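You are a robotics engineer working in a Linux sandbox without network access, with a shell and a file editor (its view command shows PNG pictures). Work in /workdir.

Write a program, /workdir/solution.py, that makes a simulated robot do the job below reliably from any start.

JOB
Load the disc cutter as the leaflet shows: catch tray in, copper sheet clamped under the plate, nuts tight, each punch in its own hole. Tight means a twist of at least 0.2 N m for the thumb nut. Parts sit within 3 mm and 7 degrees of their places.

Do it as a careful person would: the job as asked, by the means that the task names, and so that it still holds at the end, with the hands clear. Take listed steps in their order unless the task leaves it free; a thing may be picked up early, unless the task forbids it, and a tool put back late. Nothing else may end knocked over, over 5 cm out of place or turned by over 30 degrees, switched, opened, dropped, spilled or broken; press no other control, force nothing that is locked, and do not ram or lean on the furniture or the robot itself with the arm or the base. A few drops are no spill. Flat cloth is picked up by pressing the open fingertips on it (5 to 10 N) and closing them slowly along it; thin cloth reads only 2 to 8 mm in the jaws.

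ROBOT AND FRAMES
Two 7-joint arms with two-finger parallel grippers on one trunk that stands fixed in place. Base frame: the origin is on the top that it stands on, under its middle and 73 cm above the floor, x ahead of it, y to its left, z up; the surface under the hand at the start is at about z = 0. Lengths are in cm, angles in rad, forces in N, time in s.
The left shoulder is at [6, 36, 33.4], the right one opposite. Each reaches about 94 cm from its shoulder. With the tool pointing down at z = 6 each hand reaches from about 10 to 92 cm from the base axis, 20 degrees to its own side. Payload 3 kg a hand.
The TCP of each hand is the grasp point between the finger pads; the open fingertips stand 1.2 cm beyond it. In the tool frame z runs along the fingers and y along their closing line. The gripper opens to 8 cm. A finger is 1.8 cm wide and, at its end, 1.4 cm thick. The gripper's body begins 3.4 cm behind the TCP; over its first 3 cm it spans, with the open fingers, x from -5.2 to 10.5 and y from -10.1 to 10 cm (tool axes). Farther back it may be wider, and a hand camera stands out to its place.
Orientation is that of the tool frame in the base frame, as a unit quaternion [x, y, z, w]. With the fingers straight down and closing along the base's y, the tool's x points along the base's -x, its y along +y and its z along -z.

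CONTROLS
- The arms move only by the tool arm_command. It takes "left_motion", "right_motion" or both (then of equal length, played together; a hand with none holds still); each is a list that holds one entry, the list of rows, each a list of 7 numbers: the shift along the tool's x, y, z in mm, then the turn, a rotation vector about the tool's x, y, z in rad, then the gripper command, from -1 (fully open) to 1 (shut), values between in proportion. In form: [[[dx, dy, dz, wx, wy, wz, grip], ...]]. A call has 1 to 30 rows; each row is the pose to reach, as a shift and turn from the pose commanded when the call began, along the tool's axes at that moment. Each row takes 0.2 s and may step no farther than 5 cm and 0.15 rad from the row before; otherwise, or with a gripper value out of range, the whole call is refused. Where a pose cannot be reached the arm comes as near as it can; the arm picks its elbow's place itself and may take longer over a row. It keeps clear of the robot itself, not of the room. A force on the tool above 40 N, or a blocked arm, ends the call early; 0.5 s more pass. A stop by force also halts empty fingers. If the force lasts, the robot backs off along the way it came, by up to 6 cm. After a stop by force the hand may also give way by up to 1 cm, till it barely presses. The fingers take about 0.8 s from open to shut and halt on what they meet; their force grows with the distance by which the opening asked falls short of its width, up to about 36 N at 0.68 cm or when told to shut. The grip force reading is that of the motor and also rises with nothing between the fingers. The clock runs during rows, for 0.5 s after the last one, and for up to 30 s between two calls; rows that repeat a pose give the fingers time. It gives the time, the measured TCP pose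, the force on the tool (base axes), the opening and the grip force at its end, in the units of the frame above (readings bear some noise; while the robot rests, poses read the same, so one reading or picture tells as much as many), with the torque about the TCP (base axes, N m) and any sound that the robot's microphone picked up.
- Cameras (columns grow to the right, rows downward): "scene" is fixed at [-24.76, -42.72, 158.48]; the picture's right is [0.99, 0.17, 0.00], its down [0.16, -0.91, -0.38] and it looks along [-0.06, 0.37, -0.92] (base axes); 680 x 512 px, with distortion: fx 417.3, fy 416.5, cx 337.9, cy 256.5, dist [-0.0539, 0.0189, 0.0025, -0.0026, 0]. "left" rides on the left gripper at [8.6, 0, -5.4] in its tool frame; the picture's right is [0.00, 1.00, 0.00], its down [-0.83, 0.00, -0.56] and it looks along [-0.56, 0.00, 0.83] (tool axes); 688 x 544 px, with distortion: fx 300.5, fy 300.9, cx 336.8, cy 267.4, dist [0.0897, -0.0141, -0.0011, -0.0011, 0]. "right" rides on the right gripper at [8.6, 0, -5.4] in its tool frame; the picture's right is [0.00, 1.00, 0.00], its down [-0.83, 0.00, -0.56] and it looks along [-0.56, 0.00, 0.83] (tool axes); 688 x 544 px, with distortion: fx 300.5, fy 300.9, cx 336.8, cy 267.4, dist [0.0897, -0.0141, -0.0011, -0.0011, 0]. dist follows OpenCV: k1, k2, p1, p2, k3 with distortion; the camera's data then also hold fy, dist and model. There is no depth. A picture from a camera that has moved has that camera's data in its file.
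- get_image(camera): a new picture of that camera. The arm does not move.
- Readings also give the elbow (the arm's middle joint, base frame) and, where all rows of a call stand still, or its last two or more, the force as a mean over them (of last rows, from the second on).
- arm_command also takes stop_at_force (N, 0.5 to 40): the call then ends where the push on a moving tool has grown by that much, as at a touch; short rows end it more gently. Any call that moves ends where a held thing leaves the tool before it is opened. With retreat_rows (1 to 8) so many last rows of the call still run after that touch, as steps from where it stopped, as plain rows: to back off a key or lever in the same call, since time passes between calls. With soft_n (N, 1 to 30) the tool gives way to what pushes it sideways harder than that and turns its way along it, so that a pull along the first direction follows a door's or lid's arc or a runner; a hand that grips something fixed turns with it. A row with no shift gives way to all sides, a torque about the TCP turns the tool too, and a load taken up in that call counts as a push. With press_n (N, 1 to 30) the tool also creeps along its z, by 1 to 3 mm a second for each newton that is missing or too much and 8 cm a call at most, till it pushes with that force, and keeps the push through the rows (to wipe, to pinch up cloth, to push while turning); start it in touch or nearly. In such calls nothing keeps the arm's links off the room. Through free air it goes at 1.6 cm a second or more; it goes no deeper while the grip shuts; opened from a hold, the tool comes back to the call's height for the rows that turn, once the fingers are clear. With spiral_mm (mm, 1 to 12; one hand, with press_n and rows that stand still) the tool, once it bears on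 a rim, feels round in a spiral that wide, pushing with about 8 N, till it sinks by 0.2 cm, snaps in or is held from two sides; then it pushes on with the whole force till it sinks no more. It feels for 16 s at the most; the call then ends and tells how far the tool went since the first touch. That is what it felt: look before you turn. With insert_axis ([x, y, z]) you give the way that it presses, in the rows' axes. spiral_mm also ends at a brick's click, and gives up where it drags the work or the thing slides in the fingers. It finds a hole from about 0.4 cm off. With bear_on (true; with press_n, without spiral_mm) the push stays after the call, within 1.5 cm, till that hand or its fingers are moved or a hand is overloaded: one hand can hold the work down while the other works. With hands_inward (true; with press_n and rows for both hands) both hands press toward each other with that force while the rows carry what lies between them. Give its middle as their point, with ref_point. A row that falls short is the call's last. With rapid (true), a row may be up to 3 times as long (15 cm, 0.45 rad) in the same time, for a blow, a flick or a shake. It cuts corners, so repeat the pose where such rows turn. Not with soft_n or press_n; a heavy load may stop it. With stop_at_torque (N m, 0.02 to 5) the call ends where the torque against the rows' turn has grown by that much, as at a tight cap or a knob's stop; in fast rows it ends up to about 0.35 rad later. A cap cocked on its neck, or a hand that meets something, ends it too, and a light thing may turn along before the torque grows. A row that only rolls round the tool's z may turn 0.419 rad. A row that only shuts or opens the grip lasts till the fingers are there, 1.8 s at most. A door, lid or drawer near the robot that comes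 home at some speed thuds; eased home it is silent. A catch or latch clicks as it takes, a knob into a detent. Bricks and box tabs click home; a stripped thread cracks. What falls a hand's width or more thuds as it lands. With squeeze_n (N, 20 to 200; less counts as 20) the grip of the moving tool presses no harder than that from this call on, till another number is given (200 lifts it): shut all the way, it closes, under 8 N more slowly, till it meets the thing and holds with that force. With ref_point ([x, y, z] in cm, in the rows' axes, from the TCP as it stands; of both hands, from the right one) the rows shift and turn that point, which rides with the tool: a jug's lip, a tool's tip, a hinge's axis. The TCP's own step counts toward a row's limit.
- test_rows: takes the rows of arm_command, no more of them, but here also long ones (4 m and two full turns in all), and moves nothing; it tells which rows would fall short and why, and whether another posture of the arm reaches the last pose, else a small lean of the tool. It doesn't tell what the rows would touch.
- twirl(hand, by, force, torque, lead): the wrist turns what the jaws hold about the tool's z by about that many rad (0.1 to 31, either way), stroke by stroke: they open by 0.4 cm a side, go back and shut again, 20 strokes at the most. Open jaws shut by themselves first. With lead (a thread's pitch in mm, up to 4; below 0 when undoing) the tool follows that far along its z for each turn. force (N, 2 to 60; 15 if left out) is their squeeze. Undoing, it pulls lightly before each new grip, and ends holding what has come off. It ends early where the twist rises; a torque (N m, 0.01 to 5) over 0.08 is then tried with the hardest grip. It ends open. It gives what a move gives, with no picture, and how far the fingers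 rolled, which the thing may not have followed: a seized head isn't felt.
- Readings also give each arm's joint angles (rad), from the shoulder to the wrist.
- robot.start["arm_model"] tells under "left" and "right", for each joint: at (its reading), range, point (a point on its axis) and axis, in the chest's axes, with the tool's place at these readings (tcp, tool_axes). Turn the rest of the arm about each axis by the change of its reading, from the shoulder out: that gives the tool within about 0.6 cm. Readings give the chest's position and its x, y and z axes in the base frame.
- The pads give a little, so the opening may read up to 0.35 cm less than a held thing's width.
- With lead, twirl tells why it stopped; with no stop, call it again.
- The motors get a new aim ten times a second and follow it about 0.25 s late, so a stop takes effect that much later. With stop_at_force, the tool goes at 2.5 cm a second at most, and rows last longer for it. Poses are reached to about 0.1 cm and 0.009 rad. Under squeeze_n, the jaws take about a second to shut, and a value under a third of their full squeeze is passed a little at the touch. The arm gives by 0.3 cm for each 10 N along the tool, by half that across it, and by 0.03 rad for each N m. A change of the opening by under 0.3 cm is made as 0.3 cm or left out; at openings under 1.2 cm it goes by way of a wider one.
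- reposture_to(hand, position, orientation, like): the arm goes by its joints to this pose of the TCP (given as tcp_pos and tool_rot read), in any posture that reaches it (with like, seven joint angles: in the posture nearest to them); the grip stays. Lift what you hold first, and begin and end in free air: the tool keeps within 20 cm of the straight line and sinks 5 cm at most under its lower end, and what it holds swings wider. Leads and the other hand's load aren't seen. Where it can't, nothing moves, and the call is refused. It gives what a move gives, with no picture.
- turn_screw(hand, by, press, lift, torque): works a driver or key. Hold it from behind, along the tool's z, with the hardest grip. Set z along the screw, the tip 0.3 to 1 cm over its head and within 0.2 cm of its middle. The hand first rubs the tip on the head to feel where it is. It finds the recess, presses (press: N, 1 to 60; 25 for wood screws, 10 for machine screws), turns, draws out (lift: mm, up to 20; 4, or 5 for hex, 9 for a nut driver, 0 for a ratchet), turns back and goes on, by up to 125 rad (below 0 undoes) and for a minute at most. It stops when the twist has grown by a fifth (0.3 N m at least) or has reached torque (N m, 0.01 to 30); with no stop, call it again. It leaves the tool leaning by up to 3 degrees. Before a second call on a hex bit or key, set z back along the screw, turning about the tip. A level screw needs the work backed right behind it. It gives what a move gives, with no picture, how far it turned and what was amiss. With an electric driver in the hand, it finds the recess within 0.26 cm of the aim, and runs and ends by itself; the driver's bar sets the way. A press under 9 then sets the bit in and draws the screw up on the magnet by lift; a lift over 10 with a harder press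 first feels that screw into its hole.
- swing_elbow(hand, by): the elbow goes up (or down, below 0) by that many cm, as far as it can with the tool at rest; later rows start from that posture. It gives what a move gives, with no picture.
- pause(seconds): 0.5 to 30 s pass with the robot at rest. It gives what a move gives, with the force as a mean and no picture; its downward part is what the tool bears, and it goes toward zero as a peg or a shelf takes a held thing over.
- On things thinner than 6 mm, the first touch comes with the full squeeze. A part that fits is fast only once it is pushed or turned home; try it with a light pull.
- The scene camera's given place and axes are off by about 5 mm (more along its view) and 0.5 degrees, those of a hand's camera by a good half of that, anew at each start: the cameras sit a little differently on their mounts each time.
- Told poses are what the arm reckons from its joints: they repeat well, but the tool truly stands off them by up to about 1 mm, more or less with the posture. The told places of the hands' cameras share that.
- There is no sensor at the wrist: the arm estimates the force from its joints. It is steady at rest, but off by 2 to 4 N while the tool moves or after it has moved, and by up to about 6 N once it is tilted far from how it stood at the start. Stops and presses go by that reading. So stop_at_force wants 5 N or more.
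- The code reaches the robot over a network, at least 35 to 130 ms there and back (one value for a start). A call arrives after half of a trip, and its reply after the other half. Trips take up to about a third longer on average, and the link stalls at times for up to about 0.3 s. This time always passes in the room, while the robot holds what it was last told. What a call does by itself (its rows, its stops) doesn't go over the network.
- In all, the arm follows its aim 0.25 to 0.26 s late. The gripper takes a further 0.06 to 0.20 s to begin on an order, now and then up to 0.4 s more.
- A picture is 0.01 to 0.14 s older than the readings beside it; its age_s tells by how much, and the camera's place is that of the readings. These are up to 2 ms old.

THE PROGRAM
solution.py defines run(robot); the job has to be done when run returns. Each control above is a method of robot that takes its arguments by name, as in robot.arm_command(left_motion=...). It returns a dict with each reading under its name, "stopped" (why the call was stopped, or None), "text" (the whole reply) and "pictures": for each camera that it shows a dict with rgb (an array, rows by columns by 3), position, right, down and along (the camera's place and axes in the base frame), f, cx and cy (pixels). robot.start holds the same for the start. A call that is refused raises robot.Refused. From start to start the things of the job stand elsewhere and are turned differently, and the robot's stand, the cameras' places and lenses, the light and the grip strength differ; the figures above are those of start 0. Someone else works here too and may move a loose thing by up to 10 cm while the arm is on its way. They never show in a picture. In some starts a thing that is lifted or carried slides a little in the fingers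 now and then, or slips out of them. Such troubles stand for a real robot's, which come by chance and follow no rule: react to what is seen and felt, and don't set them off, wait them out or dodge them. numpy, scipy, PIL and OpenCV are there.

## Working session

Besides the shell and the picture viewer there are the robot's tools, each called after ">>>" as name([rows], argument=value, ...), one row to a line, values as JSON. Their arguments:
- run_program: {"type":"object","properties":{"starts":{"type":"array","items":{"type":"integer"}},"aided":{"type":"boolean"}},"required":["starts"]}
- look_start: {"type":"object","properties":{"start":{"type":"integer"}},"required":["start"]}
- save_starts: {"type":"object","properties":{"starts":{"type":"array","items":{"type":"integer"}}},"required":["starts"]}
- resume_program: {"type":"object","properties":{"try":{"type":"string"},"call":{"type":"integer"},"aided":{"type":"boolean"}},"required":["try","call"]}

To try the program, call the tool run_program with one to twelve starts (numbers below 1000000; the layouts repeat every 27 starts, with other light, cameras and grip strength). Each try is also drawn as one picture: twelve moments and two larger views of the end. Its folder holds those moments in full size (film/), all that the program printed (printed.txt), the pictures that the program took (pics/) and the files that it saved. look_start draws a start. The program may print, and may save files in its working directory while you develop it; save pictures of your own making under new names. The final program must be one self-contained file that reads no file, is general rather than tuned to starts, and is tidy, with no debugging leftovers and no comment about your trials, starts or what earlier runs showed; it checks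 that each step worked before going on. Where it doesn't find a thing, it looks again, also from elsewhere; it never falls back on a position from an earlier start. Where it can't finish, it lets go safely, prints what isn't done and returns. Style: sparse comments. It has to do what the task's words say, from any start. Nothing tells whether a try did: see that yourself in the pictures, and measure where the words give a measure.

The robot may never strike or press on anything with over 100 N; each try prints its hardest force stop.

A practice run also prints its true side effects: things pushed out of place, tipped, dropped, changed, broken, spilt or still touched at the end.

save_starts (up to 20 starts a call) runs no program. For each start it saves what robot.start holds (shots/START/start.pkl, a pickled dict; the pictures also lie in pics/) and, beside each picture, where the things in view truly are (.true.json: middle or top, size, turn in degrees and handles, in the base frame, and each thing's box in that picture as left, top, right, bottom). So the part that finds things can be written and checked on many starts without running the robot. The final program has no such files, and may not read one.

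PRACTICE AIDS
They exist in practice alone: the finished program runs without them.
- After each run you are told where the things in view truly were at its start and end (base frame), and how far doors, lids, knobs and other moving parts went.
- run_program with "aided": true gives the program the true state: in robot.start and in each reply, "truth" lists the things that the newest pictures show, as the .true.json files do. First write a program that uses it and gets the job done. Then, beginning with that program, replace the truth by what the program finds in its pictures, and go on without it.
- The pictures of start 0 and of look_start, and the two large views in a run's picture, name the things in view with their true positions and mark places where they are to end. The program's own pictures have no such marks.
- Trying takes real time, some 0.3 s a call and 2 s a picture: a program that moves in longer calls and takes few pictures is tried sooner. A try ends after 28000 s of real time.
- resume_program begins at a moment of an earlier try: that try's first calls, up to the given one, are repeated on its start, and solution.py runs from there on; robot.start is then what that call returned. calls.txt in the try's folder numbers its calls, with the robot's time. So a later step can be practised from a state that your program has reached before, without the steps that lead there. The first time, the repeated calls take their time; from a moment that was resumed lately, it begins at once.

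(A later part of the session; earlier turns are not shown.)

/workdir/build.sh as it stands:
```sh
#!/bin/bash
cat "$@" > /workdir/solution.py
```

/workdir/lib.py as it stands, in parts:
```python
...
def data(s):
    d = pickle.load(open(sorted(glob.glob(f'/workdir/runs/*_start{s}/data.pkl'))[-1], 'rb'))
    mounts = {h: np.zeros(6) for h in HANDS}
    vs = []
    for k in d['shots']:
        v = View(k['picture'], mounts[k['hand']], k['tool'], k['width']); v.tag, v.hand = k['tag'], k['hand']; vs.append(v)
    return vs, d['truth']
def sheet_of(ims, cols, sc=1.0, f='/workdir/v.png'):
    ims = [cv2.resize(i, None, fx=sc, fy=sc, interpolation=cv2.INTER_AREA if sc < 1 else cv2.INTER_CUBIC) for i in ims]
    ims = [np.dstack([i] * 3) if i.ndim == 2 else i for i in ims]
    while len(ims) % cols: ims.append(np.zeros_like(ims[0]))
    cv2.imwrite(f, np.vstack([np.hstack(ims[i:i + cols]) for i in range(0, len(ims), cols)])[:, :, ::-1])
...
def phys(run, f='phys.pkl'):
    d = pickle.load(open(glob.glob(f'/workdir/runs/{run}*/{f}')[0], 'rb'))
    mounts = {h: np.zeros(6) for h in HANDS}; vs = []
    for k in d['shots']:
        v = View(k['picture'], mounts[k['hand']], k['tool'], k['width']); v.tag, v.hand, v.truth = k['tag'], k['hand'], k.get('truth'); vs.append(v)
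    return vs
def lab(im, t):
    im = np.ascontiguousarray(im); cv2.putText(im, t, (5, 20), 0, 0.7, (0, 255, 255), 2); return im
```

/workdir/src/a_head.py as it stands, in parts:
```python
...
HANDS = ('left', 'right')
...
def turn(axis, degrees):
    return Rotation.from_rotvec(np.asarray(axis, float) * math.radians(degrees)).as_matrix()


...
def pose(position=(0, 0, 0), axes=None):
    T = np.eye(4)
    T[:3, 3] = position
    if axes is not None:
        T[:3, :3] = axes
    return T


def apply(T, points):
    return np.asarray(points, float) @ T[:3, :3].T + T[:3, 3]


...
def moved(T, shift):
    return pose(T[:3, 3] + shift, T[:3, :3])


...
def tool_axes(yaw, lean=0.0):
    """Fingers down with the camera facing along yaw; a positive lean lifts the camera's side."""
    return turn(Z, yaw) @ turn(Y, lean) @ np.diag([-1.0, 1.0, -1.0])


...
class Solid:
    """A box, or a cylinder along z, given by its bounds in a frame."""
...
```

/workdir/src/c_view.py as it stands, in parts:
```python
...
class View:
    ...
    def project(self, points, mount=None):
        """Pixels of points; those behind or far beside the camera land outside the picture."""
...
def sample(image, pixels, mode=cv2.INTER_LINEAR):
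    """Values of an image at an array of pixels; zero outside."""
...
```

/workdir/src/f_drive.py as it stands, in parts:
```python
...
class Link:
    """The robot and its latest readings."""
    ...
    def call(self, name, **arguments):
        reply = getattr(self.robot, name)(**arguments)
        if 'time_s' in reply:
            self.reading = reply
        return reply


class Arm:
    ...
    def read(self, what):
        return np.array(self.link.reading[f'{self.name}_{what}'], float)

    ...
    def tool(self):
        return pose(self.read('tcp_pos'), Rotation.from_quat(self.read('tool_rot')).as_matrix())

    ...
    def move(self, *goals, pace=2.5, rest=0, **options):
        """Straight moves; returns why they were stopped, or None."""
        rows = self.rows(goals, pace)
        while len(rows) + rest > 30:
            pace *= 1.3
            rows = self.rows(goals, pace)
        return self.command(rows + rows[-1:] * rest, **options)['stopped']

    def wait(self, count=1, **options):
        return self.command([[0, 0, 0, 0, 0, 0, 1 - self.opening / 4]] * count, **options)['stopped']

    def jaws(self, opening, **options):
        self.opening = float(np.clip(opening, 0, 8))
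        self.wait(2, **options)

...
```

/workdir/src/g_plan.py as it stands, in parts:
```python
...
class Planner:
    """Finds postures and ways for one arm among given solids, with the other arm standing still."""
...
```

>>> run_program(starts=[13], aided=true)

```text
start 13: the program ran to its end; ended at 74 s after 63 calls; force stops 1, the hardest at 163 N; side effects: cutter sheet is still touched; picture: runs/012_start13/film.png
truly, at the start (base frame, cm): catch tray middle [25.3, -11.4, 1.8], turned -90.0 degrees; copper sheet middle [24.0, 29.1, 2.2], turned -90.0 degrees; guide plate middle [39.1, 9.1, 2.3], turned -90.0 degrees; ten millimetre punch middle [38.6, 29.1, 3.5], turned -90.0 degrees; twelve millimetre punch middle [38.6, -6.3, 3.5], turned -90.0 degrees; fourteen millimetre punch middle [33.0, -18.3, 3.5], turned 148.0 degrees; sixteen millimetre punch middle [34.1, 44.4, 2.6], turned 154.0 degrees; nineteen millimetre punch middle [52.6, -19.6, 2.6], turned 51.0 degrees; twenty-two millimetre punch middle [50.9, 33.4, 2.6], turned 60.0 degrees; thumb nut middle [34.6, 35.6, 1.7], turned 77.0 degrees; thumb nut middle [53.3, 40.6, 0.8], turned -29.0 degrees; leaflet middle [54.5, 6.8, 13.3], turned -91.0 degrees; disc cutter base middle [28.6, 9.1, 4.5], turned -90.0 degrees; green work board middle [30.6, 9.1, 1.2], turned -90.0 degrees
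truly, at the end (base frame, cm): catch tray middle [15.2, 1.9, 1.4], turned -95.0 degrees; copper sheet middle [28.6, 9.1, 5.2], turned -90.0 degrees; guide plate middle [39.1, 9.1, 2.3], turned -90.0 degrees; ten millimetre punch middle [38.6, 29.1, 3.5], turned -90.0 degrees; twelve millimetre punch middle [38.6, -6.3, 3.5], turned -90.0 degrees; fourteen millimetre punch middle [33.0, -18.3, 3.5], turned 148.0 degrees; sixteen millimetre punch middle [34.1, 44.4, 2.6], turned 154.0 degrees; twenty-two millimetre punch middle [50.9, 33.4, 2.6], turned 60.0 degrees; thumb nut middle [53.3, 40.6, 0.8], turned -29.0 degrees; disc cutter base middle [28.6, 9.1, 4.5], turned -90.0 degrees; green work board middle [30.6, 9.1, 1.2], turned -90.0 degrees; leaflet middle [54.5, 6.8, 13.3], turned -91.0 degrees
   truth catch tray [ -3.3 -20.5   1.8] -90.0 0
at tab pos [-6.77, -20.44, 2.32] F [-1.7 -0.8  3.4] w 3.57 ff 0.0 stop  t 12.0
gripped pos [-6.77, -20.44, 2.32] F [-1.7 -0.9  2.8] w 1.6 ff 41.4 stop  t 13.4
   truth catch tray [ -3.4 -20.5   1.8] -90.0 0
lifted pos [-6.68, -20.54, 12.3] F [-1.7  0.  -1.7] w 1.6 ff 40.7 stop  t 15.9
   truth catch tray [ -3.2 -20.6  11.8] -90.0 0
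before slot pos [-11.53, -3.09, 12.26] F [-1.1  0.   0. ] w 0.0 ff 31.1 stop stopped in row 8 (left hand): the held thing left the tool; the comman t 18.9
   truth catch tray [-13.4  -7.2   1.4] -95.0 6
in slot pos [-4.76, 0.07, 2.73] F [-2.6 -0.8  1. ] w 0.0 ff 31.9 stop  t 25.3
   truth catch tray [-13.4  -7.2   1.4] -95.0 6
at stop pos [-4.77, 0.05, 2.76] F [-2.6 -0.9  1. ] w 0.0 ff 31.3 stop  t 26.1
   truth catch tray [-13.4  -7.2   1.4] -95.0 6
   truth catch tray [-13.4  -7.2   1.4] -95.0 6
   truth copper sheet [-4.6 20.   2.2] -90.0 0
at sheet pos [-4.64, 16.05, 2.35] F [ 1.4  2.3 -0.2] w 6.99 ff 0.1 stop  t 42.9
gripped pos [-4.63, 16.05, 2.36] F [1.5 2.7 0. ] w 5.34 ff 19.7 stop  t 44.8
   truth copper sheet [-4.6 20.   2.2] -90.0 0
lifted pos [-4.56, 15.93, 10.42] F [ 0.2  0.7 -2.5] w 5.34 ff 20.1 stop  t 47.1
   truth copper sheet [-4.5 19.9 10.2] -90.0 0
down pos [-0.04, -3.98, 5.45] F [ 0.5  1.4 -1.8] w 5.34 ff 19.8 stop  t 51.1
   truth copper sheet [0.  0.  5.2] -90.0 0
   truth copper sheet [0.  0.  5.2] -90.0 0
   truth guide plate [10.5  0.   2.3] -90.0 0
at plate pos [8.95, -0.03, 4.52] F [ 2.1  1.5 -1.3] w 8.0 ff 0.2 stop stopped in row 5 (right hand): the force on the tool passed its limit  t 61.0
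gripped pos [8.98, 0.02, 4.48] F [ 2.3  1.5 -2.3] w 0.0 ff 16.1 stop  t 64.2
   truth guide plate [10.5  0.   2.3] -90.0 0
lifted pos [8.99, -0.01, 10.62] F [-0.6  3.2 -1.7] w 0.0 ff 16.7 stop  t 66.3
   truth guide plate [10.5  0.   2.3] -90.0 0
over studs pos [0.0, -0.03, 9.2] F [-0.5  3.2  0.1] w 0.0 ff 16.0 stop  t 69.1
   truth guide plate [10.5  0.   2.3] -90.0 0
down pos [0.0, 0.04, 6.46] F [-1.1  2.  -0.6] w 0.0 ff 16.1 stop stopped in row 11 (right hand): the force on the tool changed by as mu t 73.2
   truth guide plate [10.5  0.   2.3] -90.0 0
```

```bash
cd /workdir && sed -n 44,56p runs/012*/calls.txt
cat > ehead.py <<'E'
import pickle
class Lab:
    def __init__(s, robot, C):
        s.robot = robot; s.C = C
        if 'arm_model' not in robot.start: print('no arm model in start', list(robot.start))
        s.link = Link(robot); s.arms = {h: Arm(s.link, h) for h in HANDS}; s.shots = []
        for a in s.arms.values(): a.opening = a.width if a.read('finger_force') < 5 else 0
        s.room = [Solid(C, (-90, 52.3, 0), (100, 90, 150)), Solid(pose((45.5, 0, 0), turn(Y, 26.8)), (0, -20, 0), (6, 40, 29.7))]; s.things = [Solid(C, (-4, -10.4, 0), (4, 10.4, 5))]; s.supports = [Solid(pose(), (-5, -60, -10), (90, 70, 0))]
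    def look(s, h, tag):
        a = s.arms[h]; a.wait(); r = s.robot.get_image(camera=h)
        s.shots.append(dict(tag=tag, hand=h, picture=r['pictures'][h], tool=a.tool, width=a.width, joints=a.joints, truth=r.get('truth')))
        pickle.dump(dict(shots=s.shots, truth=[]), open('phys.pkl', 'wb'))
        for t in r.get('truth', []):
            if tag.split()[0] in t['name']: print('   truth', t['name'], np.round(np.array(t['centre']) - s.C[:3, 3], 2), t['yaw'], t['tilt'])
    def st(s, a, tag):
        r = s.link.reading
        print(tag, 'pos', np.round(a.tool[:3, 3] - s.C[:3, 3], 2).tolist(), 'F', a.read('contact_force'), 'w', a.width, 'ff', a.read('finger_force'), 'stop', (r['stopped'] or '')[:90], 't', r['time_s'])
    def extra(s):
        print('   >>', [l for l in s.link.reading['text'].splitlines() if not l.startswith(('left_', 'right_', 'chest', 'time_s'))])
    def visit(s, h, T):
        if not Planner(s.arms[h], s.arms['left' if h == 'right' else 'right'], s.room, s.things, s.supports).visit([T]): print('no way', h); raise SystemExit
E
cat > e7.py <<'E'
def run(robot):
    C = pose((28.6, 9.1, 0)); b = Lab(robot, C); R = b.arms['right']; st, look = b.st, b.look
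    g = C @ pose((9.6, 0, 3.0), tool_axes(90))
    R.move(moved(g, 10 * Z)); R.jaws(6.5); R.move(moved(g, 3 * Z)); R.move(g, rest=1, stop_at_force=8); st(R, 'at plate')
    R.jaws(0, squeeze_n=30); st(R, 'gripped'); look('right', 'plate gripped')
    R.move(moved(g, 8 * Z)); st(R, 'lifted'); look('right', 'plate lifted')
    d = C @ pose((0, 0, 5.2 + 1.3), tool_axes(90))
    R.move(moved(d, 4.5 * Z), moved(d, 3.1 * Z), rest=1); st(R, 'over studs'); look('right', 'plate over')
    R.move(d, pace=0.3, stop_at_force=6); st(R, 'down'); look('right', 'plate down')
E
./build.sh src/*.py ehead.py e7.py
```

```text
44 54.8 s arm_command
45 55.7 s arm_command
46 55.8 s get_image
47 57.2 s arm_command
48 58.0 s arm_command
49 58.2 s get_image
50 59.4 s arm_command
51 61.0 s arm_command
52 64.2 s arm_command
53 65.0 s arm_command
54 65.1 s get_image
55 66.3 s arm_command
56 67.2 s arm_command
```

>>> resume_program(try="012_start13", call=45, aided=true)

```text
start 13: the program ran to its end; ended at 73 s after 16 calls; force stops 0; side effects: cutter plate is still touched; picture: runs/013_start13/film.png
truly, at the start (base frame, cm): catch tray middle [25.3, -11.4, 1.8], turned -90.0 degrees; copper sheet middle [24.0, 29.1, 2.2], turned -90.0 degrees; guide plate middle [39.1, 9.1, 2.3], turned -90.0 degrees; ten millimetre punch middle [38.6, 29.1, 3.5], turned -90.0 degrees; twelve millimetre punch middle [38.6, -6.3, 3.5], turned -90.0 degrees; fourteen millimetre punch middle [33.0, -18.3, 3.5], turned 148.0 degrees; sixteen millimetre punch middle [34.1, 44.4, 2.6], turned 154.0 degrees; nineteen millimetre punch middle [52.6, -19.6, 2.6], turned 51.0 degrees; twenty-two millimetre punch middle [50.9, 33.4, 2.6], turned 60.0 degrees; thumb nut middle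 [34.6, 35.6, 1.7], turned 77.0 degrees; thumb nut middle [53.3, 40.6, 0.8], turned -29.0 degrees; leaflet middle [54.5, 6.8, 13.3], turned -91.0 degrees; disc cutter base middle [28.6, 9.1, 4.5], turned -90.0 degrees; green work board middle [30.6, 9.1, 1.2], turned -90.0 degrees
truly, at the end (base frame, cm): catch tray middle [15.2, 1.9, 1.4], turned -95.0 degrees; copper sheet middle [28.6, 9.1, 5.2], turned -90.0 degrees; guide plate middle [28.7, 9.2, 8.5], turned -90.0 degrees; ten millimetre punch middle [38.6, 29.1, 3.5], turned -90.0 degrees; twelve millimetre punch middle [38.6, -6.3, 3.5], turned -90.0 degrees; fourteen millimetre punch middle [33.0, -18.3, 3.5], turned 148.0 degrees; sixteen millimetre punch middle [34.1, 44.4, 2.6], turned 154.0 degrees; twenty-two millimetre punch middle [50.9, 33.4, 2.6], turned 60.0 degrees; thumb nut middle [34.6, 35.6, 1.7], turned 77.0 degrees; thumb nut middle [53.3, 40.6, 0.8], turned -29.0 degrees; disc cutter base middle [28.6, 9.1, 4.5], turned -90.0 degrees; green work board middle [30.6, 9.1, 1.2], turned -90.0 degrees; leaflet middle [54.5, 6.8, 13.3], turned -91.0 degrees
at plate pos [9.61, 0.0, 2.96] F [ 1.8  2.9 -1.4] w 6.54 ff 0.1 stop  t 61.7
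gripped pos [9.67, -0.07, 3.04] F [ 2.2  0.1 -1.5] w 4.2 ff 24.5 stop  t 64.0
   truth guide plate [9.7 0.  2.3] -90.0 0
lifted pos [9.56, -0.06, 11.0] F [-0.7  3.1 -8. ] w 4.2 ff 24.5 stop  t 66.4
   truth guide plate [ 9.6  0.  10.2] -90.0 0
over studs pos [0.03, 0.1, 9.61] F [-0.6  2.3 -7.5] w 4.2 ff 24.2 stop  t 69.2
   truth guide plate [0.  0.1 8.9] -90.0 0
down pos [0.04, 0.04, 9.17] F [-0.7  1.8 -7.6] w 4.2 ff 24.7 stop stopped in row 4 (right hand): the force on the tool changed by as much as was asked; the  t 71.5
   truth guide plate [0.1 0.1 8.5] -90.0 0
```

```bash
cd /workdir && cat > t.py <<'E'
exec(open('lib.py').read())
vs=phys('013')
sheet_of([lab(v.rgb[::-1,::-1],v.tag) for v in vs][1:],3,0.95)
E
python3 t.py; tail -3 runs/013*/calls.txt
```

```text
59 71.5 s arm_command
60 72.3 s arm_command
61 72.5 s get_image
```

View /workdir/v.png

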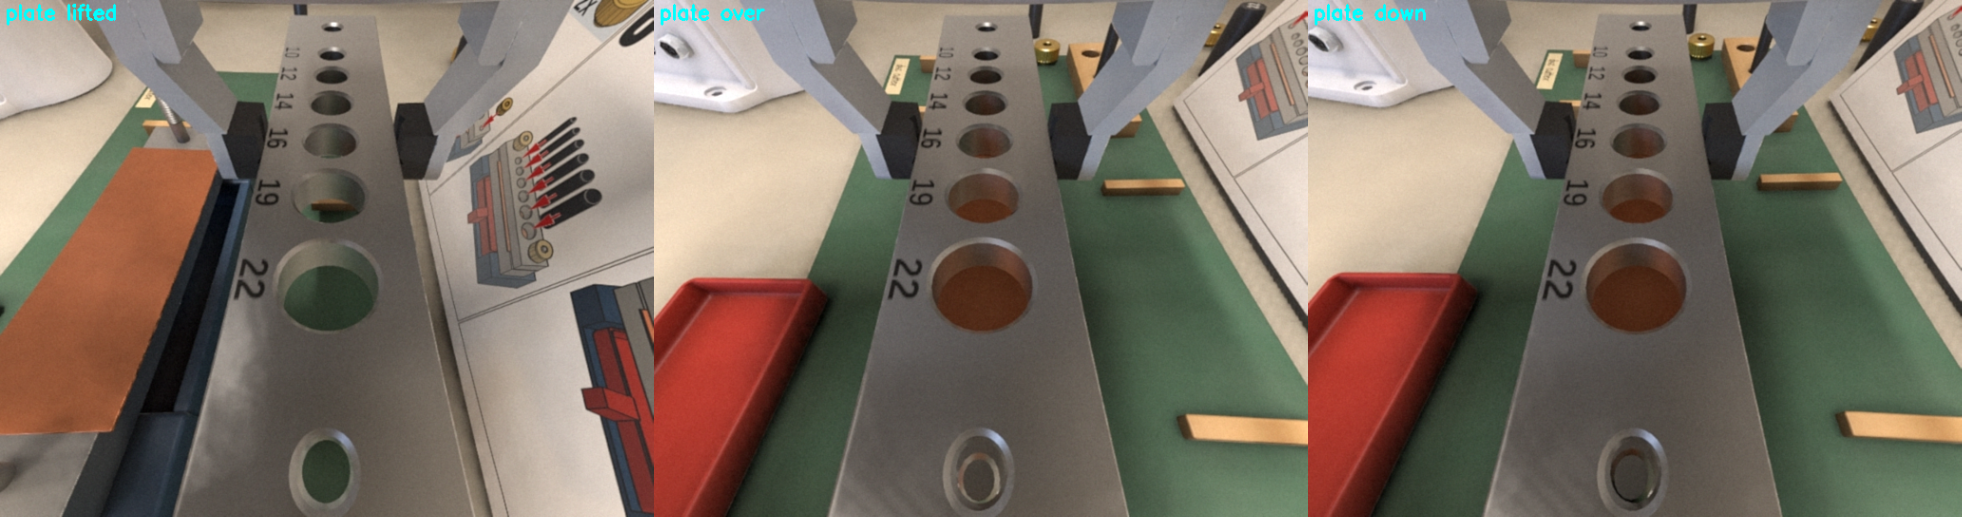

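```bash
cd /workdir && cat > e7.py <<'E'
def run(robot):
    C = pose((28.6, 9.1, 0)); b = Lab(robot, C); R = b.arms['right']; st, look = b.st, b.look
    R.wait(3, press_n=10, spiral_mm=3); st(R, 'spiral'); b.extra(); look('right', 'plate spiral')
    d = C @ pose((0, 0, 5.2 + 1.3), tool_axes(90))
    if R.tool[2, 3] > 6.8:
        R.move(moved(R.tool, (6.45 - R.tool[2, 3]) * Z), pace=0.3, stop_at_force=9); st(R, 'down'); look('right', 'plate down')
    if R.tool[2, 3] > 6.8: return
    R.jaws(5.5); R.move(moved(R.tool, 8 * Z)); look('right', 'plate done')
    g = C @ pose((6.0, 26.5, 2.25), tool_axes(90))
    R.move(moved(g, 12 * Z)); R.move(moved(g, 6 * Z)); look('right', 'nut above'); R.jaws(4); R.move(g, rest=1, stop_at_force=8); st(R, 'at nut')
    R.jaws(0, squeeze_n=30); st(R, 'gripped'); look('right', 'nut gripped')
    d = C @ pose((0, 8.6, 8.0 + 1.35), tool_axes(90))
    R.move(moved(g, 10 * Z), moved(d, 3 * Z), moved(d, 0.5 * Z), rest=1); st(R, 'over'); look('right', 'nut over')
    R.move(moved(d, -0.6 * Z), pace=0.2, stop_at_force=6); st(R, 'touch'); look('right', 'nut touch')
E
./build.sh src/*.py ehead.py e7.py
```

```text
(no output)
```

>>> resume_program(try="013_start13", call=61, aided=true)

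```text
start 13: the program ran to its end; ended at 101 s after 22 calls; force stops 0; side effects: cutter base is still touched; picture: runs/014_start13/film.png
truly, at the start (base frame, cm): catch tray middle [25.3, -11.4, 1.8], turned -90.0 degrees; copper sheet middle [24.0, 29.1, 2.2], turned -90.0 degrees; guide plate middle [39.1, 9.1, 2.3], turned -90.0 degrees; ten millimetre punch middle [38.6, 29.1, 3.5], turned -90.0 degrees; twelve millimetre punch middle [38.6, -6.3, 3.5], turned -90.0 degrees; fourteen millimetre punch middle [33.0, -18.3, 3.5], turned 148.0 degrees; sixteen millimetre punch middle [34.1, 44.4, 2.6], turned 154.0 degrees; nineteen millimetre punch middle [52.6, -19.6, 2.6], turned 51.0 degrees; twenty-two millimetre punch middle [50.9, 33.4, 2.6], turned 60.0 degrees; thumb nut middle [34.6, 35.6, 1.7], turned 77.0 degrees; thumb nut middle [53.3, 40.6, 0.8], turned -29.0 degrees; leaflet middle [54.5, 6.8, 13.3], turned -91.0 degrees; disc cutter base middle [28.6, 9.1, 4.5], turned -90.0 degrees; green work board middle [30.6, 9.1, 1.2], turned -90.0 degrees
truly, at the end (base frame, cm): catch tray middle [15.2, 1.9, 1.4], turned -95.0 degrees; copper sheet middle [28.6, 9.1, 5.2], turned -90.0 degrees; guide plate middle [28.7, 9.1, 5.8], turned -90.0 degrees; ten millimetre punch middle [38.6, 29.1, 3.5], turned -90.0 degrees; twelve millimetre punch middle [38.6, -6.3, 3.5], turned -90.0 degrees; fourteen millimetre punch middle [33.0, -18.3, 3.5], turned 148.0 degrees; sixteen millimetre punch middle [34.1, 44.4, 2.6], turned 154.0 degrees; twenty-two millimetre punch middle [50.9, 33.4, 2.6], turned 60.0 degrees; thumb nut middle [35.4, 35.7, 1.7], turned 78.0 degrees; thumb nut middle [53.3, 40.6, 0.8], turned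 -29.0 degrees; disc cutter base middle [28.6, 9.1, 4.5], turned -90.0 degrees; green work board middle [30.6, 9.1, 1.2], turned -90.0 degrees; leaflet middle [54.5, 6.8, 13.3], turned -91.0 degrees
spiral pos [0.04, -0.1, 6.53] F [-1.   1.  -6.1] w 4.2 ff 25.0 stop stopped in row 3 (right hand): it sank and bears again, or is held from two sides; the com t 76.1
   >> ["right joints allow a turn about the tool's z of: [3.142, -3.84]", 'the right tool went since the first touch: [-0.01, -0.14, -2.64]', 'stopped in row 3 (right hand): it sank and bears again, or is held from two sides; the commanded pose is now the measured one']
   truth guide plate [0.  0.  5.8] -90.0 0
   truth guide plate [0.1 0.  5.8] -90.0 0
   truth thumb nut [ 6.  26.5  1.7] 77.0 0
   truth thumb nut [24.7 31.5  0.8] -29.0 0
at nut pos [6.03, 26.51, 3.51] F [-0.3  2.2  0.5] w 4.12 ff 0.1 stop stopped in row 3 (right hand): the force on the tool changed by as much as was asked; the  t 90.3
gripped pos [5.95, 26.51, 3.63] F [-2.   1.9  1.5] w 0.0 ff 0.1 stop  t 92.5
   truth thumb nut [ 6.8 26.6  1.6] 78.0 0
   truth thumb nut [24.7 31.5  0.8] -29.0 0
over pos [0.0, 8.6, 9.71] F [ 0.4  1.2 -1.5] w 0.0 ff 0.0 stop  t 97.1
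   truth thumb nut [ 6.8 26.6  1.7] 78.0 0
   truth thumb nut [24.7 31.5  0.8] -29.0 0
touch pos [-0.01, 8.64, 9.25] F [ 0.   1.8 -0.9] w 0.0 ff 0.1 stop stopped in row 5 (right hand): the force on the tool changed by as much as was asked; the  t 99.6
   truth thumb nut [ 6.8 26.6  1.7] 78.0 0
   truth thumb nut [24.7 31.5  0.8] -29.0 0
```

```bash
cd /workdir && tail -24 runs/014*/calls.txt | head -12; cat > e7.py <<'E'
def run(robot):
    C = pose((28.6, 9.1, 0)); b = Lab(robot, C); R = b.arms['right']; st, look = b.st, b.look
    g = C @ pose((6.0, 26.5, 2.25), tool_axes(10))
    R.move(moved(R.tool, 3 * Z), moved(g, 12 * Z)); R.move(moved(g, 6 * Z)); look('right', 'nut above'); R.jaws(4); R.move(g, rest=1, stop_at_force=8); st(R, 'at nut')
    R.jaws(0, squeeze_n=30); st(R, 'gripped'); look('right', 'nut gripped')
    d = C @ pose((0, 8.6, 8.0 + 1.35), tool_axes(90))
    R.move(moved(g, 10 * Z), moved(d, 3 * Z), moved(d, 0.5 * Z), rest=1); st(R, 'over'); look('right', 'nut over')
    R.move(moved(d, -0.6 * Z), pace=0.2, stop_at_force=6); st(R, 'touch'); look('right', 'nut touch')
E
./build.sh src/*.py ehead.py e7.py
```

```text
60 72.3 s arm_command
61 72.5 s get_image
62 76.1 s arm_command
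63 77.0 s arm_command
64 77.1 s get_image
65 78.5 s arm_command
66 79.9 s arm_command
67 80.8 s arm_command
68 80.9 s get_image
69 83.7 s arm_command
70 84.9 s arm_command
71 85.7 s arm_command
```

>>> resume_program(try="014_start13", call=67, aided=true)

```text
start 13: the program ran to its end; ended at 103 s after 15 calls; force stops 0; side effects: cutter nut0 is still touched; picture: runs/015_start13/film.png
truly, at the start (base frame, cm): catch tray middle [25.3, -11.4, 1.8], turned -90.0 degrees; copper sheet middle [24.0, 29.1, 2.2], turned -90.0 degrees; guide plate middle [39.1, 9.1, 2.3], turned -90.0 degrees; ten millimetre punch middle [38.6, 29.1, 3.5], turned -90.0 degrees; twelve millimetre punch middle [38.6, -6.3, 3.5], turned -90.0 degrees; fourteen millimetre punch middle [33.0, -18.3, 3.5], turned 148.0 degrees; sixteen millimetre punch middle [34.1, 44.4, 2.6], turned 154.0 degrees; nineteen millimetre punch middle [52.6, -19.6, 2.6], turned 51.0 degrees; twenty-two millimetre punch middle [50.9, 33.4, 2.6], turned 60.0 degrees; thumb nut middle [34.6, 35.6, 1.7], turned 77.0 degrees; thumb nut middle [53.3, 40.6, 0.8], turned -29.0 degrees; leaflet middle [54.5, 6.8, 13.3], turned -91.0 degrees; disc cutter base middle [28.6, 9.1, 4.5], turned -90.0 degrees; green work board middle [30.6, 9.1, 1.2], turned -90.0 degrees
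truly, at the end (base frame, cm): catch tray middle [15.2, 1.9, 1.4], turned -95.0 degrees; copper sheet middle [28.6, 9.1, 5.2], turned -90.0 degrees; guide plate middle [28.7, 9.1, 5.8], turned -90.0 degrees; ten millimetre punch middle [38.6, 29.1, 3.5], turned -90.0 degrees; twelve millimetre punch middle [38.6, -6.3, 3.5], turned -90.0 degrees; fourteen millimetre punch middle [33.0, -18.3, 3.5], turned 148.0 degrees; sixteen millimetre punch middle [34.1, 44.4, 2.6], turned 154.0 degrees; twenty-two millimetre punch middle [50.9, 33.4, 2.6], turned 60.0 degrees; thumb nut middle [28.6, 17.7, 8.1], turned 157.0 degrees; thumb nut middle [53.3, 40.6, 0.8], turned -29.0 degrees; disc cutter base middle [28.6, 9.1, 4.5], turned -90.0 degrees; green work board middle [30.6, 9.1, 1.2], turned -90.0 degrees; leaflet middle [54.5, 6.8, 13.3], turned -91.0 degrees
   truth thumb nut [ 6.  26.5  1.7] 77.0 0
   truth thumb nut [24.7 31.5  0.8] -29.0 0
at nut pos [6.0, 26.5, 2.29] F [-0.5  3.4 -1.3] w 4.12 ff 0.0 stop  t 91.3
gripped pos [6.0, 26.49, 2.27] F [-0.4  3.3 -1.3] w 2.55 ff 24.2 stop  t 93.5
   truth thumb nut [ 6.  26.5  1.7] 77.0 0
   truth thumb nut [24.7 31.5  0.8] -29.0 0
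over pos [-0.04, 8.68, 9.93] F [ 0.   1.9 -1.2] w 2.55 ff 24.2 stop  t 99.2
   truth thumb nut [0.  8.6 9.3] 157.0 0
   truth thumb nut [24.7 31.5  0.8] -29.0 0
touch pos [0.05, 8.62, 8.69] F [ 0.8  2.6 -0.4] w 2.55 ff 23.9 stop  t 102.2
   truth thumb nut [0.  8.6 8.1] 157.0 0
   truth thumb nut [24.7 31.5  0.8] -29.0 0
```

```bash
cd /workdir && tail -1 runs/015*/calls.txt; cat > e7.py <<'E'
def run(robot):
    C = pose((28.6, 9.1, 0)); b = Lab(robot, C); R = b.arms['right']; st, look = b.st, b.look
    R.move(moved(R.tool, -1.0 * Z), pace=0.1, stop_at_force=6); st(R, 'touch'); look('right', 'nut touch')
    for k in range(4):
        b.link.call('twirl', hand='right', by=25, force=15, torque=0.3, lead=1.25); st(R, 'twirl'); b.extra(); R.opening = R.width; look('right', 'nut twirled')
        if 'twist' in b.link.reading['text'] or 'tight' in b.link.reading['text']: break
E
./build.sh src/*.py ehead.py e7.py; cat > t.py <<'E'
exec(open('lib.py').read())
vs=phys('015')
sheet_of([lab(v.rgb[::-1,::-1][30:420,120:580],v.tag) for v in vs],4,1)
E
python3 t.py
```

```text
82 103.2 s get_image
```

>>> resume_program(try="015_start13", call=82, aided=true)

```text
start 13: the program ran to its end; ended at 323 s after 15 calls; force stops 0; side effects: none; picture: runs/016_start13/film.png
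truly, at the start (base frame, cm): catch tray middle [25.3, -11.4, 1.8], turned -90.0 degrees; copper sheet middle [24.0, 29.1, 2.2], turned -90.0 degrees; guide plate middle [39.1, 9.1, 2.3], turned -90.0 degrees; ten millimetre punch middle [38.6, 29.1, 3.5], turned -90.0 degrees; twelve millimetre punch middle [38.6, -6.3, 3.5], turned -90.0 degrees; fourteen millimetre punch middle [33.0, -18.3, 3.5], turned 148.0 degrees; sixteen millimetre punch middle [34.1, 44.4, 2.6], turned 154.0 degrees; nineteen millimetre punch middle [52.6, -19.6, 2.6], turned 51.0 degrees; twenty-two millimetre punch middle [50.9, 33.4, 2.6], turned 60.0 degrees; thumb nut middle [34.6, 35.6, 1.7], turned 77.0 degrees; thumb nut middle [53.3, 40.6, 0.8], turned -29.0 degrees; leaflet middle [54.5, 6.8, 13.3], turned -91.0 degrees; disc cutter base middle [28.6, 9.1, 4.5], turned -90.0 degrees; green work board middle [30.6, 9.1, 1.2], turned -90.0 degrees
truly, at the end (base frame, cm): catch tray middle [15.2, 1.9, 1.4], turned -95.0 degrees; copper sheet middle [28.6, 9.0, 5.2], turned -90.0 degrees; guide plate middle [28.6, 9.1, 6.1], turned -90.0 degrees; ten millimetre punch middle [38.6, 29.1, 3.5], turned -90.0 degrees; twelve millimetre punch middle [38.6, -6.3, 3.5], turned -90.0 degrees; fourteen millimetre punch middle [33.0, -18.3, 3.5], turned 148.0 degrees; sixteen millimetre punch middle [34.1, 44.4, 2.6], turned 154.0 degrees; twenty-two millimetre punch middle [50.9, 33.4, 2.6], turned 60.0 degrees; thumb nut middle [28.6, 17.7, 7.1], turned 13.0 degrees; thumb nut middle [53.3, 40.6, 0.8], turned -29.0 degrees; disc cutter base middle [28.6, 9.1, 4.5], turned -90.0 degrees; green work board middle [30.6, 9.1, 1.2], turned -90.0 degrees; leaflet middle [54.5, 6.8,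 13.3], turned -91.0 degrees
touch pos [0.01, 8.62, 8.55] F [-0.5  2.2 -0.7] w 2.55 ff 24.4 stop stopped in row 3 (right hand): the force on the tool changed by as much as was asked; the  t 104.4
   truth thumb nut [0.  8.6 7.9] 157.0 0
   truth thumb nut [24.7 31.5  0.8] -29.0 0
twirl pos [0.0, 8.62, 8.15] F [-1.   1.4 -0.5] w 3.95 ff 0.2 stop  t 168.6
   >> ['fingers rolled: 18.326', 'strokes: 7']
   truth thumb nut [0.  8.6 7.6] -174.0 0
   truth thumb nut [24.7 31.5  0.8] -29.0 0
twirl pos [0.02, 8.64, 7.85] F [-1.7  1.1 -0.5] w 3.95 ff 0.0 stop  t 229.8
   >> ['fingers rolled: 15.708', 'strokes: 6']
   truth thumb nut [0.  8.6 7.2] 6.0 0
   truth thumb nut [24.7 31.5  0.8] -29.0 0
twirl pos [0.03, 8.55, 7.77] F [ 1.1  2.4 -1.4] w 4.01 ff 0.1 stop the twist at the wrist rose to the torque asked for t 290.8
   >> ['fingers rolled: 6.597', 'strokes: 7', 'stopped: the twist at the wrist rose to the torque asked for']
   truth thumb nut [0.  8.6 7.1] 20.0 0
   truth thumb nut [24.7 31.5  0.8] -29.0 0
twirl pos [0.01, 8.63, 7.74] F [-0.9  2.1  0.6] w 3.91 ff 0.0 stop the twist at the wrist rose to the torque asked for t 321.7
   >> ['fingers rolled: 4.014', 'strokes: 4', 'stopped: the twist at the wrist rose to the torque asked for']
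   truth thumb nut [0.  8.6 7.1] 13.0 0
   truth thumb nut [24.7 31.5  0.8] -29.0 0
```

View /workdir/v.png

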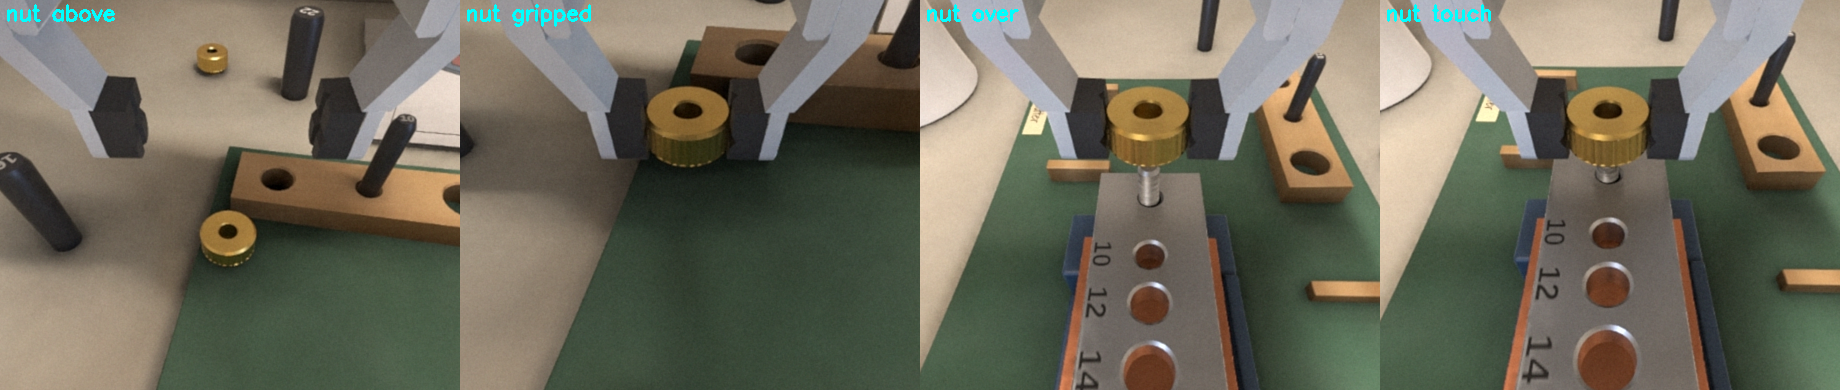

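```bash
cd /workdir
cat > t.py <<'E'
exec(open('lib.py').read())
from collections import defaultdict
for s in (5,1,0,10,7,26,21,11,4,25,29,44):
    vs,tr=data(s); d=defaultdict(list)
    for t in tr: d[t['name']].append(t['centre'])
    print(s,{k:v for k,v in d.items() if len(v)>(2 if 'nut' in k else 1)})
E
python3 t.py
```

```text
5 {}
1 {}
0 {}
10 {}
7 {}
26 {}
21 {}
11 {}
4 {}
25 {}
29 {}
44 {}
```

```bash
cd /workdir && cat > t.py <<'E'
exec(open('lib.py').read())
for s in (10,4,21,29):
    vs,tr=data(s)
    C=pose(np.array([t for t in tr if t['name']=='disc cutter base'][0]['centre'])*[1,1,0])
    g=np.stack(np.meshgrid(np.arange(-9,7,.5),np.arange(-27,-12,.5),[.9]),-1).reshape(-1,3)
    g2=np.stack(np.meshgrid(np.arange(5,7.5,.5),np.arange(-12,27,.5),[.9]),-1).reshape(-1,3)
    print('start',s)
    for v in vs[::2]:
        out=[]
        for G in (g,g2):
            p=v.project(apply(C,G)); ok=sample(v.free,p,cv2.INTER_NEAREST)>0
            out.append(np.median(sample(v.rgb,p)[ok],0).astype(int).tolist() if ok.sum()>30 else None)
        noise=np.median(np.abs(v.rgb.astype(float)-cv2.GaussianBlur(v.rgb.astype(float),(0,0),1.5)))
        print(' ',v.hand,v.tag[:12],out,'mean',v.rgb.mean().round(),'noise',noise.round(2))
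E
python3 t.py
```

```text
start 10
  right survey [[74, 89, 64], [62, 72, 51]] mean 128.0 noise 1.83
  right survey [[90, 108, 78], [84, 98, 72]] mean 136.0 noise 1.8
  right die [[94, 112, 80], [94, 111, 82]] mean 119.0 noise 1.73
  right die [[70, 83, 59], [47, 54, 40]] mean 102.0 noise 1.81
  right guide plate [[49, 58, 40], [58, 69, 49]] mean 106.0 noise 1.88
  right sixteen mill [None, [96, 114, 82]] mean 126.0 noise 1.67
  right thumb nut [None, None] mean 123.0 noise 1.57
  left survey [None, [71, 83, 59]] mean 130.0 noise 1.41
  left survey [[93, 113, 81], [79, 93, 67]] mean 128.0 noise 1.45
  left die [[90, 108, 78], [59, 69, 50]] mean 110.0 noise 1.47
  left catch tray [[99, 118, 85], [150, 136, 113]] mean 105.0 noise 1.34
  left nineteen mil [[98, 118, 85], [98, 111, 80]] mean 120.0 noise 1.3
start 4
  right survey [[73, 74, 58], [67, 83, 62]] mean 138.0 noise 0.74
  right survey [[111, 87, 70], [67, 83, 63]] mean 131.0 noise 0.69
  right die [[76, 62, 48], [69, 86, 65]] mean 99.0 noise 0.67
  right die [[98, 50, 38], [44, 55, 42]] mean 99.0 noise 0.7
  left survey [None, [52, 65, 47]] mean 104.0 noise 1.74
  left survey [[60, 57, 44], [49, 62, 45]] mean 91.0 noise 1.79
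  left die [[76, 60, 46], [38, 48, 35]] mean 84.0 noise 1.8
  left sixteen mill [None, [42, 53, 38]] mean 63.0 noise 1.74
  left twenty-two m [None, [46, 57, 41]] mean 68.0 noise 1.71
  left fourteen mil [[23, 29, 19], None] mean 76.0 noise 1.58
start 21
  right survey [[73, 74, 58], [62, 75, 57]] mean 121.0 noise 0.69
  right survey [[78, 89, 69], [70, 85, 66]] mean 114.0 noise 0.69
  right die [[63, 73, 55], [71, 86, 67]] mean 87.0 noise 0.64
  right die [[59, 71, 54], [38, 47, 37]] mean 91.0 noise 0.69
  right nineteen mil [[70, 78, 59], [66, 78, 61]] mean 79.0 noise 0.58
  right twenty-two m [[69, 84, 64], [95, 91, 79]] mean 93.0 noise 0.56
  right thumb nut [[84, 103, 79], [72, 74, 61]] mean 100.0 noise 0.57
  left survey [None, [75, 94, 74]] mean 126.0 noise 0.94
  left die [[76, 93, 73], [66, 81, 65]] mean 91.0 noise 0.89
  left die [[83, 104, 82], [46, 57, 48]] mean 103.0 noise 0.98
  left thumb nut [None, [63, 80, 61]] mean 92.0 noise 0.8
start 29
  right survey [[66, 82, 62], [53, 65, 50]] mean 121.0 noise 0.75
  right survey [[75, 94, 71], [69, 86, 66]] mean 129.0 noise 0.75
  right die [[67, 83, 62], [68, 84, 65]] mean 94.0 noise 0.68
  right die [[61, 75, 56], [35, 39, 36]] mean 96.0 noise 0.75
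  right thumb nut [[72, 90, 68], [70, 84, 64]] mean 102.0 noise 0.64
  right nineteen mil [[65, 79, 59], [70, 87, 68]] mean 97.0 noise 0.67
  left survey [None, [81, 98, 75]] mean 151.0 noise 1.41
  left die [[117, 144, 108], [90, 110, 83]] mean 129.0 noise 1.41
  left die [[91, 112, 84], [50, 57, 51]] mean 125.0 noise 1.53
  left guide plate [[85, 105, 78], [56, 67, 49]] mean 114.0 noise 1.56
  left sixteen mill [None, [61, 73, 53]] mean 126.0 noise 1.38
```

```bash
cd /workdir && cat > t.py <<'E'
exec(open('lib.py').read())
def white(vs):
    px=[]
    for v in vs:
        g=np.stack(np.meshgrid(np.arange(8,45,1.),np.arange(-45,45,1.),[0.]),-1).reshape(-1,3)
        p=v.project(g); ok=sample(v.free,p,cv2.INTER_NEAREST)>0; px.append(sample(v.smooth,p)[ok])
    px=np.concatenate(px); px=px[px.sum(1)>np.percentile(px.sum(1),55)]
    return np.median(px,0)
from collections import defaultdict
S=defaultdict(list)
def grid(x,y,z): return np.stack(np.meshgrid(x,y,z),-1).reshape(-1,3)
for s in (5,1,0,10,7,26,21,11,4,25,29,44):
    vs,tr=data(s)
    C=pose(np.array([t for t in tr if t['name']=='disc cutter base'][0]['centre'])*[1,1,0])
    for h in HANDS:
        hv=[v for v in vs if v.hand==h]
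        if not hv: continue
        w=white([v for v in hv if v.tag=='survey'][:1]); 
        if h=='right':print(s,w.round(),end=' ')
        pl=[t for t in tr if t['name']=='guide plate'][0]
        P=pose(pl['centre'],turn(Z,pl['yaw']+90))
        lf=[t for t in tr if t['name']=='leaflet'][0]
        regs=dict(rack=apply(C,grid([8.8,11.2],np.r_[np.arange(14.5,26,.5),-np.arange(14.5,26,.5)],[2.3])),die=apply(C,grid([1.6],np.arange(-7,7,.3),[5.1])),
          plate=apply(P,grid([1.6,-1.0],np.r_[np.arange(6.8,8,.1),-np.arange(6.8,8,.1)],[.6])),
          sheet=apply(C,grid([-6,-4.6,-3],np.arange(14,26,.5),[2.2])),table=apply(C,grid(np.arange(-22,-12,1.),np.arange(-12,12,1.),[0])),
          board=apply(C,grid(np.arange(-9,7,1.),np.arange(-27,-12,1.),[.9])),foot=apply(C,grid([-3.1,3.1],np.r_[np.arange(7.5,10,.2),-np.arange(7.5,10,.2)],[3.2])))
        for v in hv:
            for k,G in regs.items():
                p=v.project(G); ok=sample(v.free,p,cv2.INTER_NEAREST)>0
                if ok.sum()>20:
                    c=np.log((np.median(sample(v.smooth,p)[ok],0)+4)/(w+4)); S[k].append([c.mean(),c[0]-c[1],c[2]-c[1]])
print()
for k,v in S.items(): print(k,len(v),np.percentile(v,[2,10,50,90,98],axis=0).T.round(2).tolist())
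E
python3 t.py
```

```text
5 [171. 153. 129.] 1 [146. 128. 107.] 0 [165. 135. 108.] 10 [188. 163. 130.] 7 [154. 131. 105.] 26 [155. 146. 130.] 21 [175. 156. 130.] 11 [144. 134. 109.] 4 [190. 171. 141.] 25 [152. 143. 122.] 29 [177. 160. 134.] 44 [169. 145. 117.] 
rack 187 [[-0.75, -0.52, -0.2, -0.01, 0.07], [0.04, 0.12, 0.16, 0.19, 0.21], [-0.3, -0.27, -0.23, -0.18, -0.16]]
die 174 [[-0.78, -0.56, -0.05, 0.45, 0.56], [-0.14, -0.09, -0.04, -0.01, 0.01], [-0.01, 0.02, 0.07, 0.12, 0.18]]
plate 180 [[-0.5, -0.38, -0.18, 0.16, 0.28], [-0.1, -0.06, -0.03, -0.01, -0.0], [0.0, 0.03, 0.05, 0.08, 0.1]]
sheet 114 [[-0.81, -0.72, -0.45, 0.03, 0.53], [-0.09, 0.22, 0.44, 0.48, 0.5], [-0.39, -0.36, -0.32, -0.02, 0.15]]
table 141 [[-0.61, -0.36, -0.06, 0.13, 0.19], [-0.08, -0.02, -0.0, 0.05, 0.32], [-0.08, -0.04, -0.0, 0.02, 0.04]]
foot 161 [[-1.15, -0.98, -0.65, -0.38, -0.24], [-0.34, -0.29, -0.22, -0.12, -0.08], [0.14, 0.18, 0.28, 0.33, 0.37]]
board 156 [[-1.01, -0.88, -0.72, -0.52, -0.42], [-0.34, -0.31, -0.27, -0.05, 0.28], [-0.12, -0.11, -0.09, -0.04, -0.02]]
```

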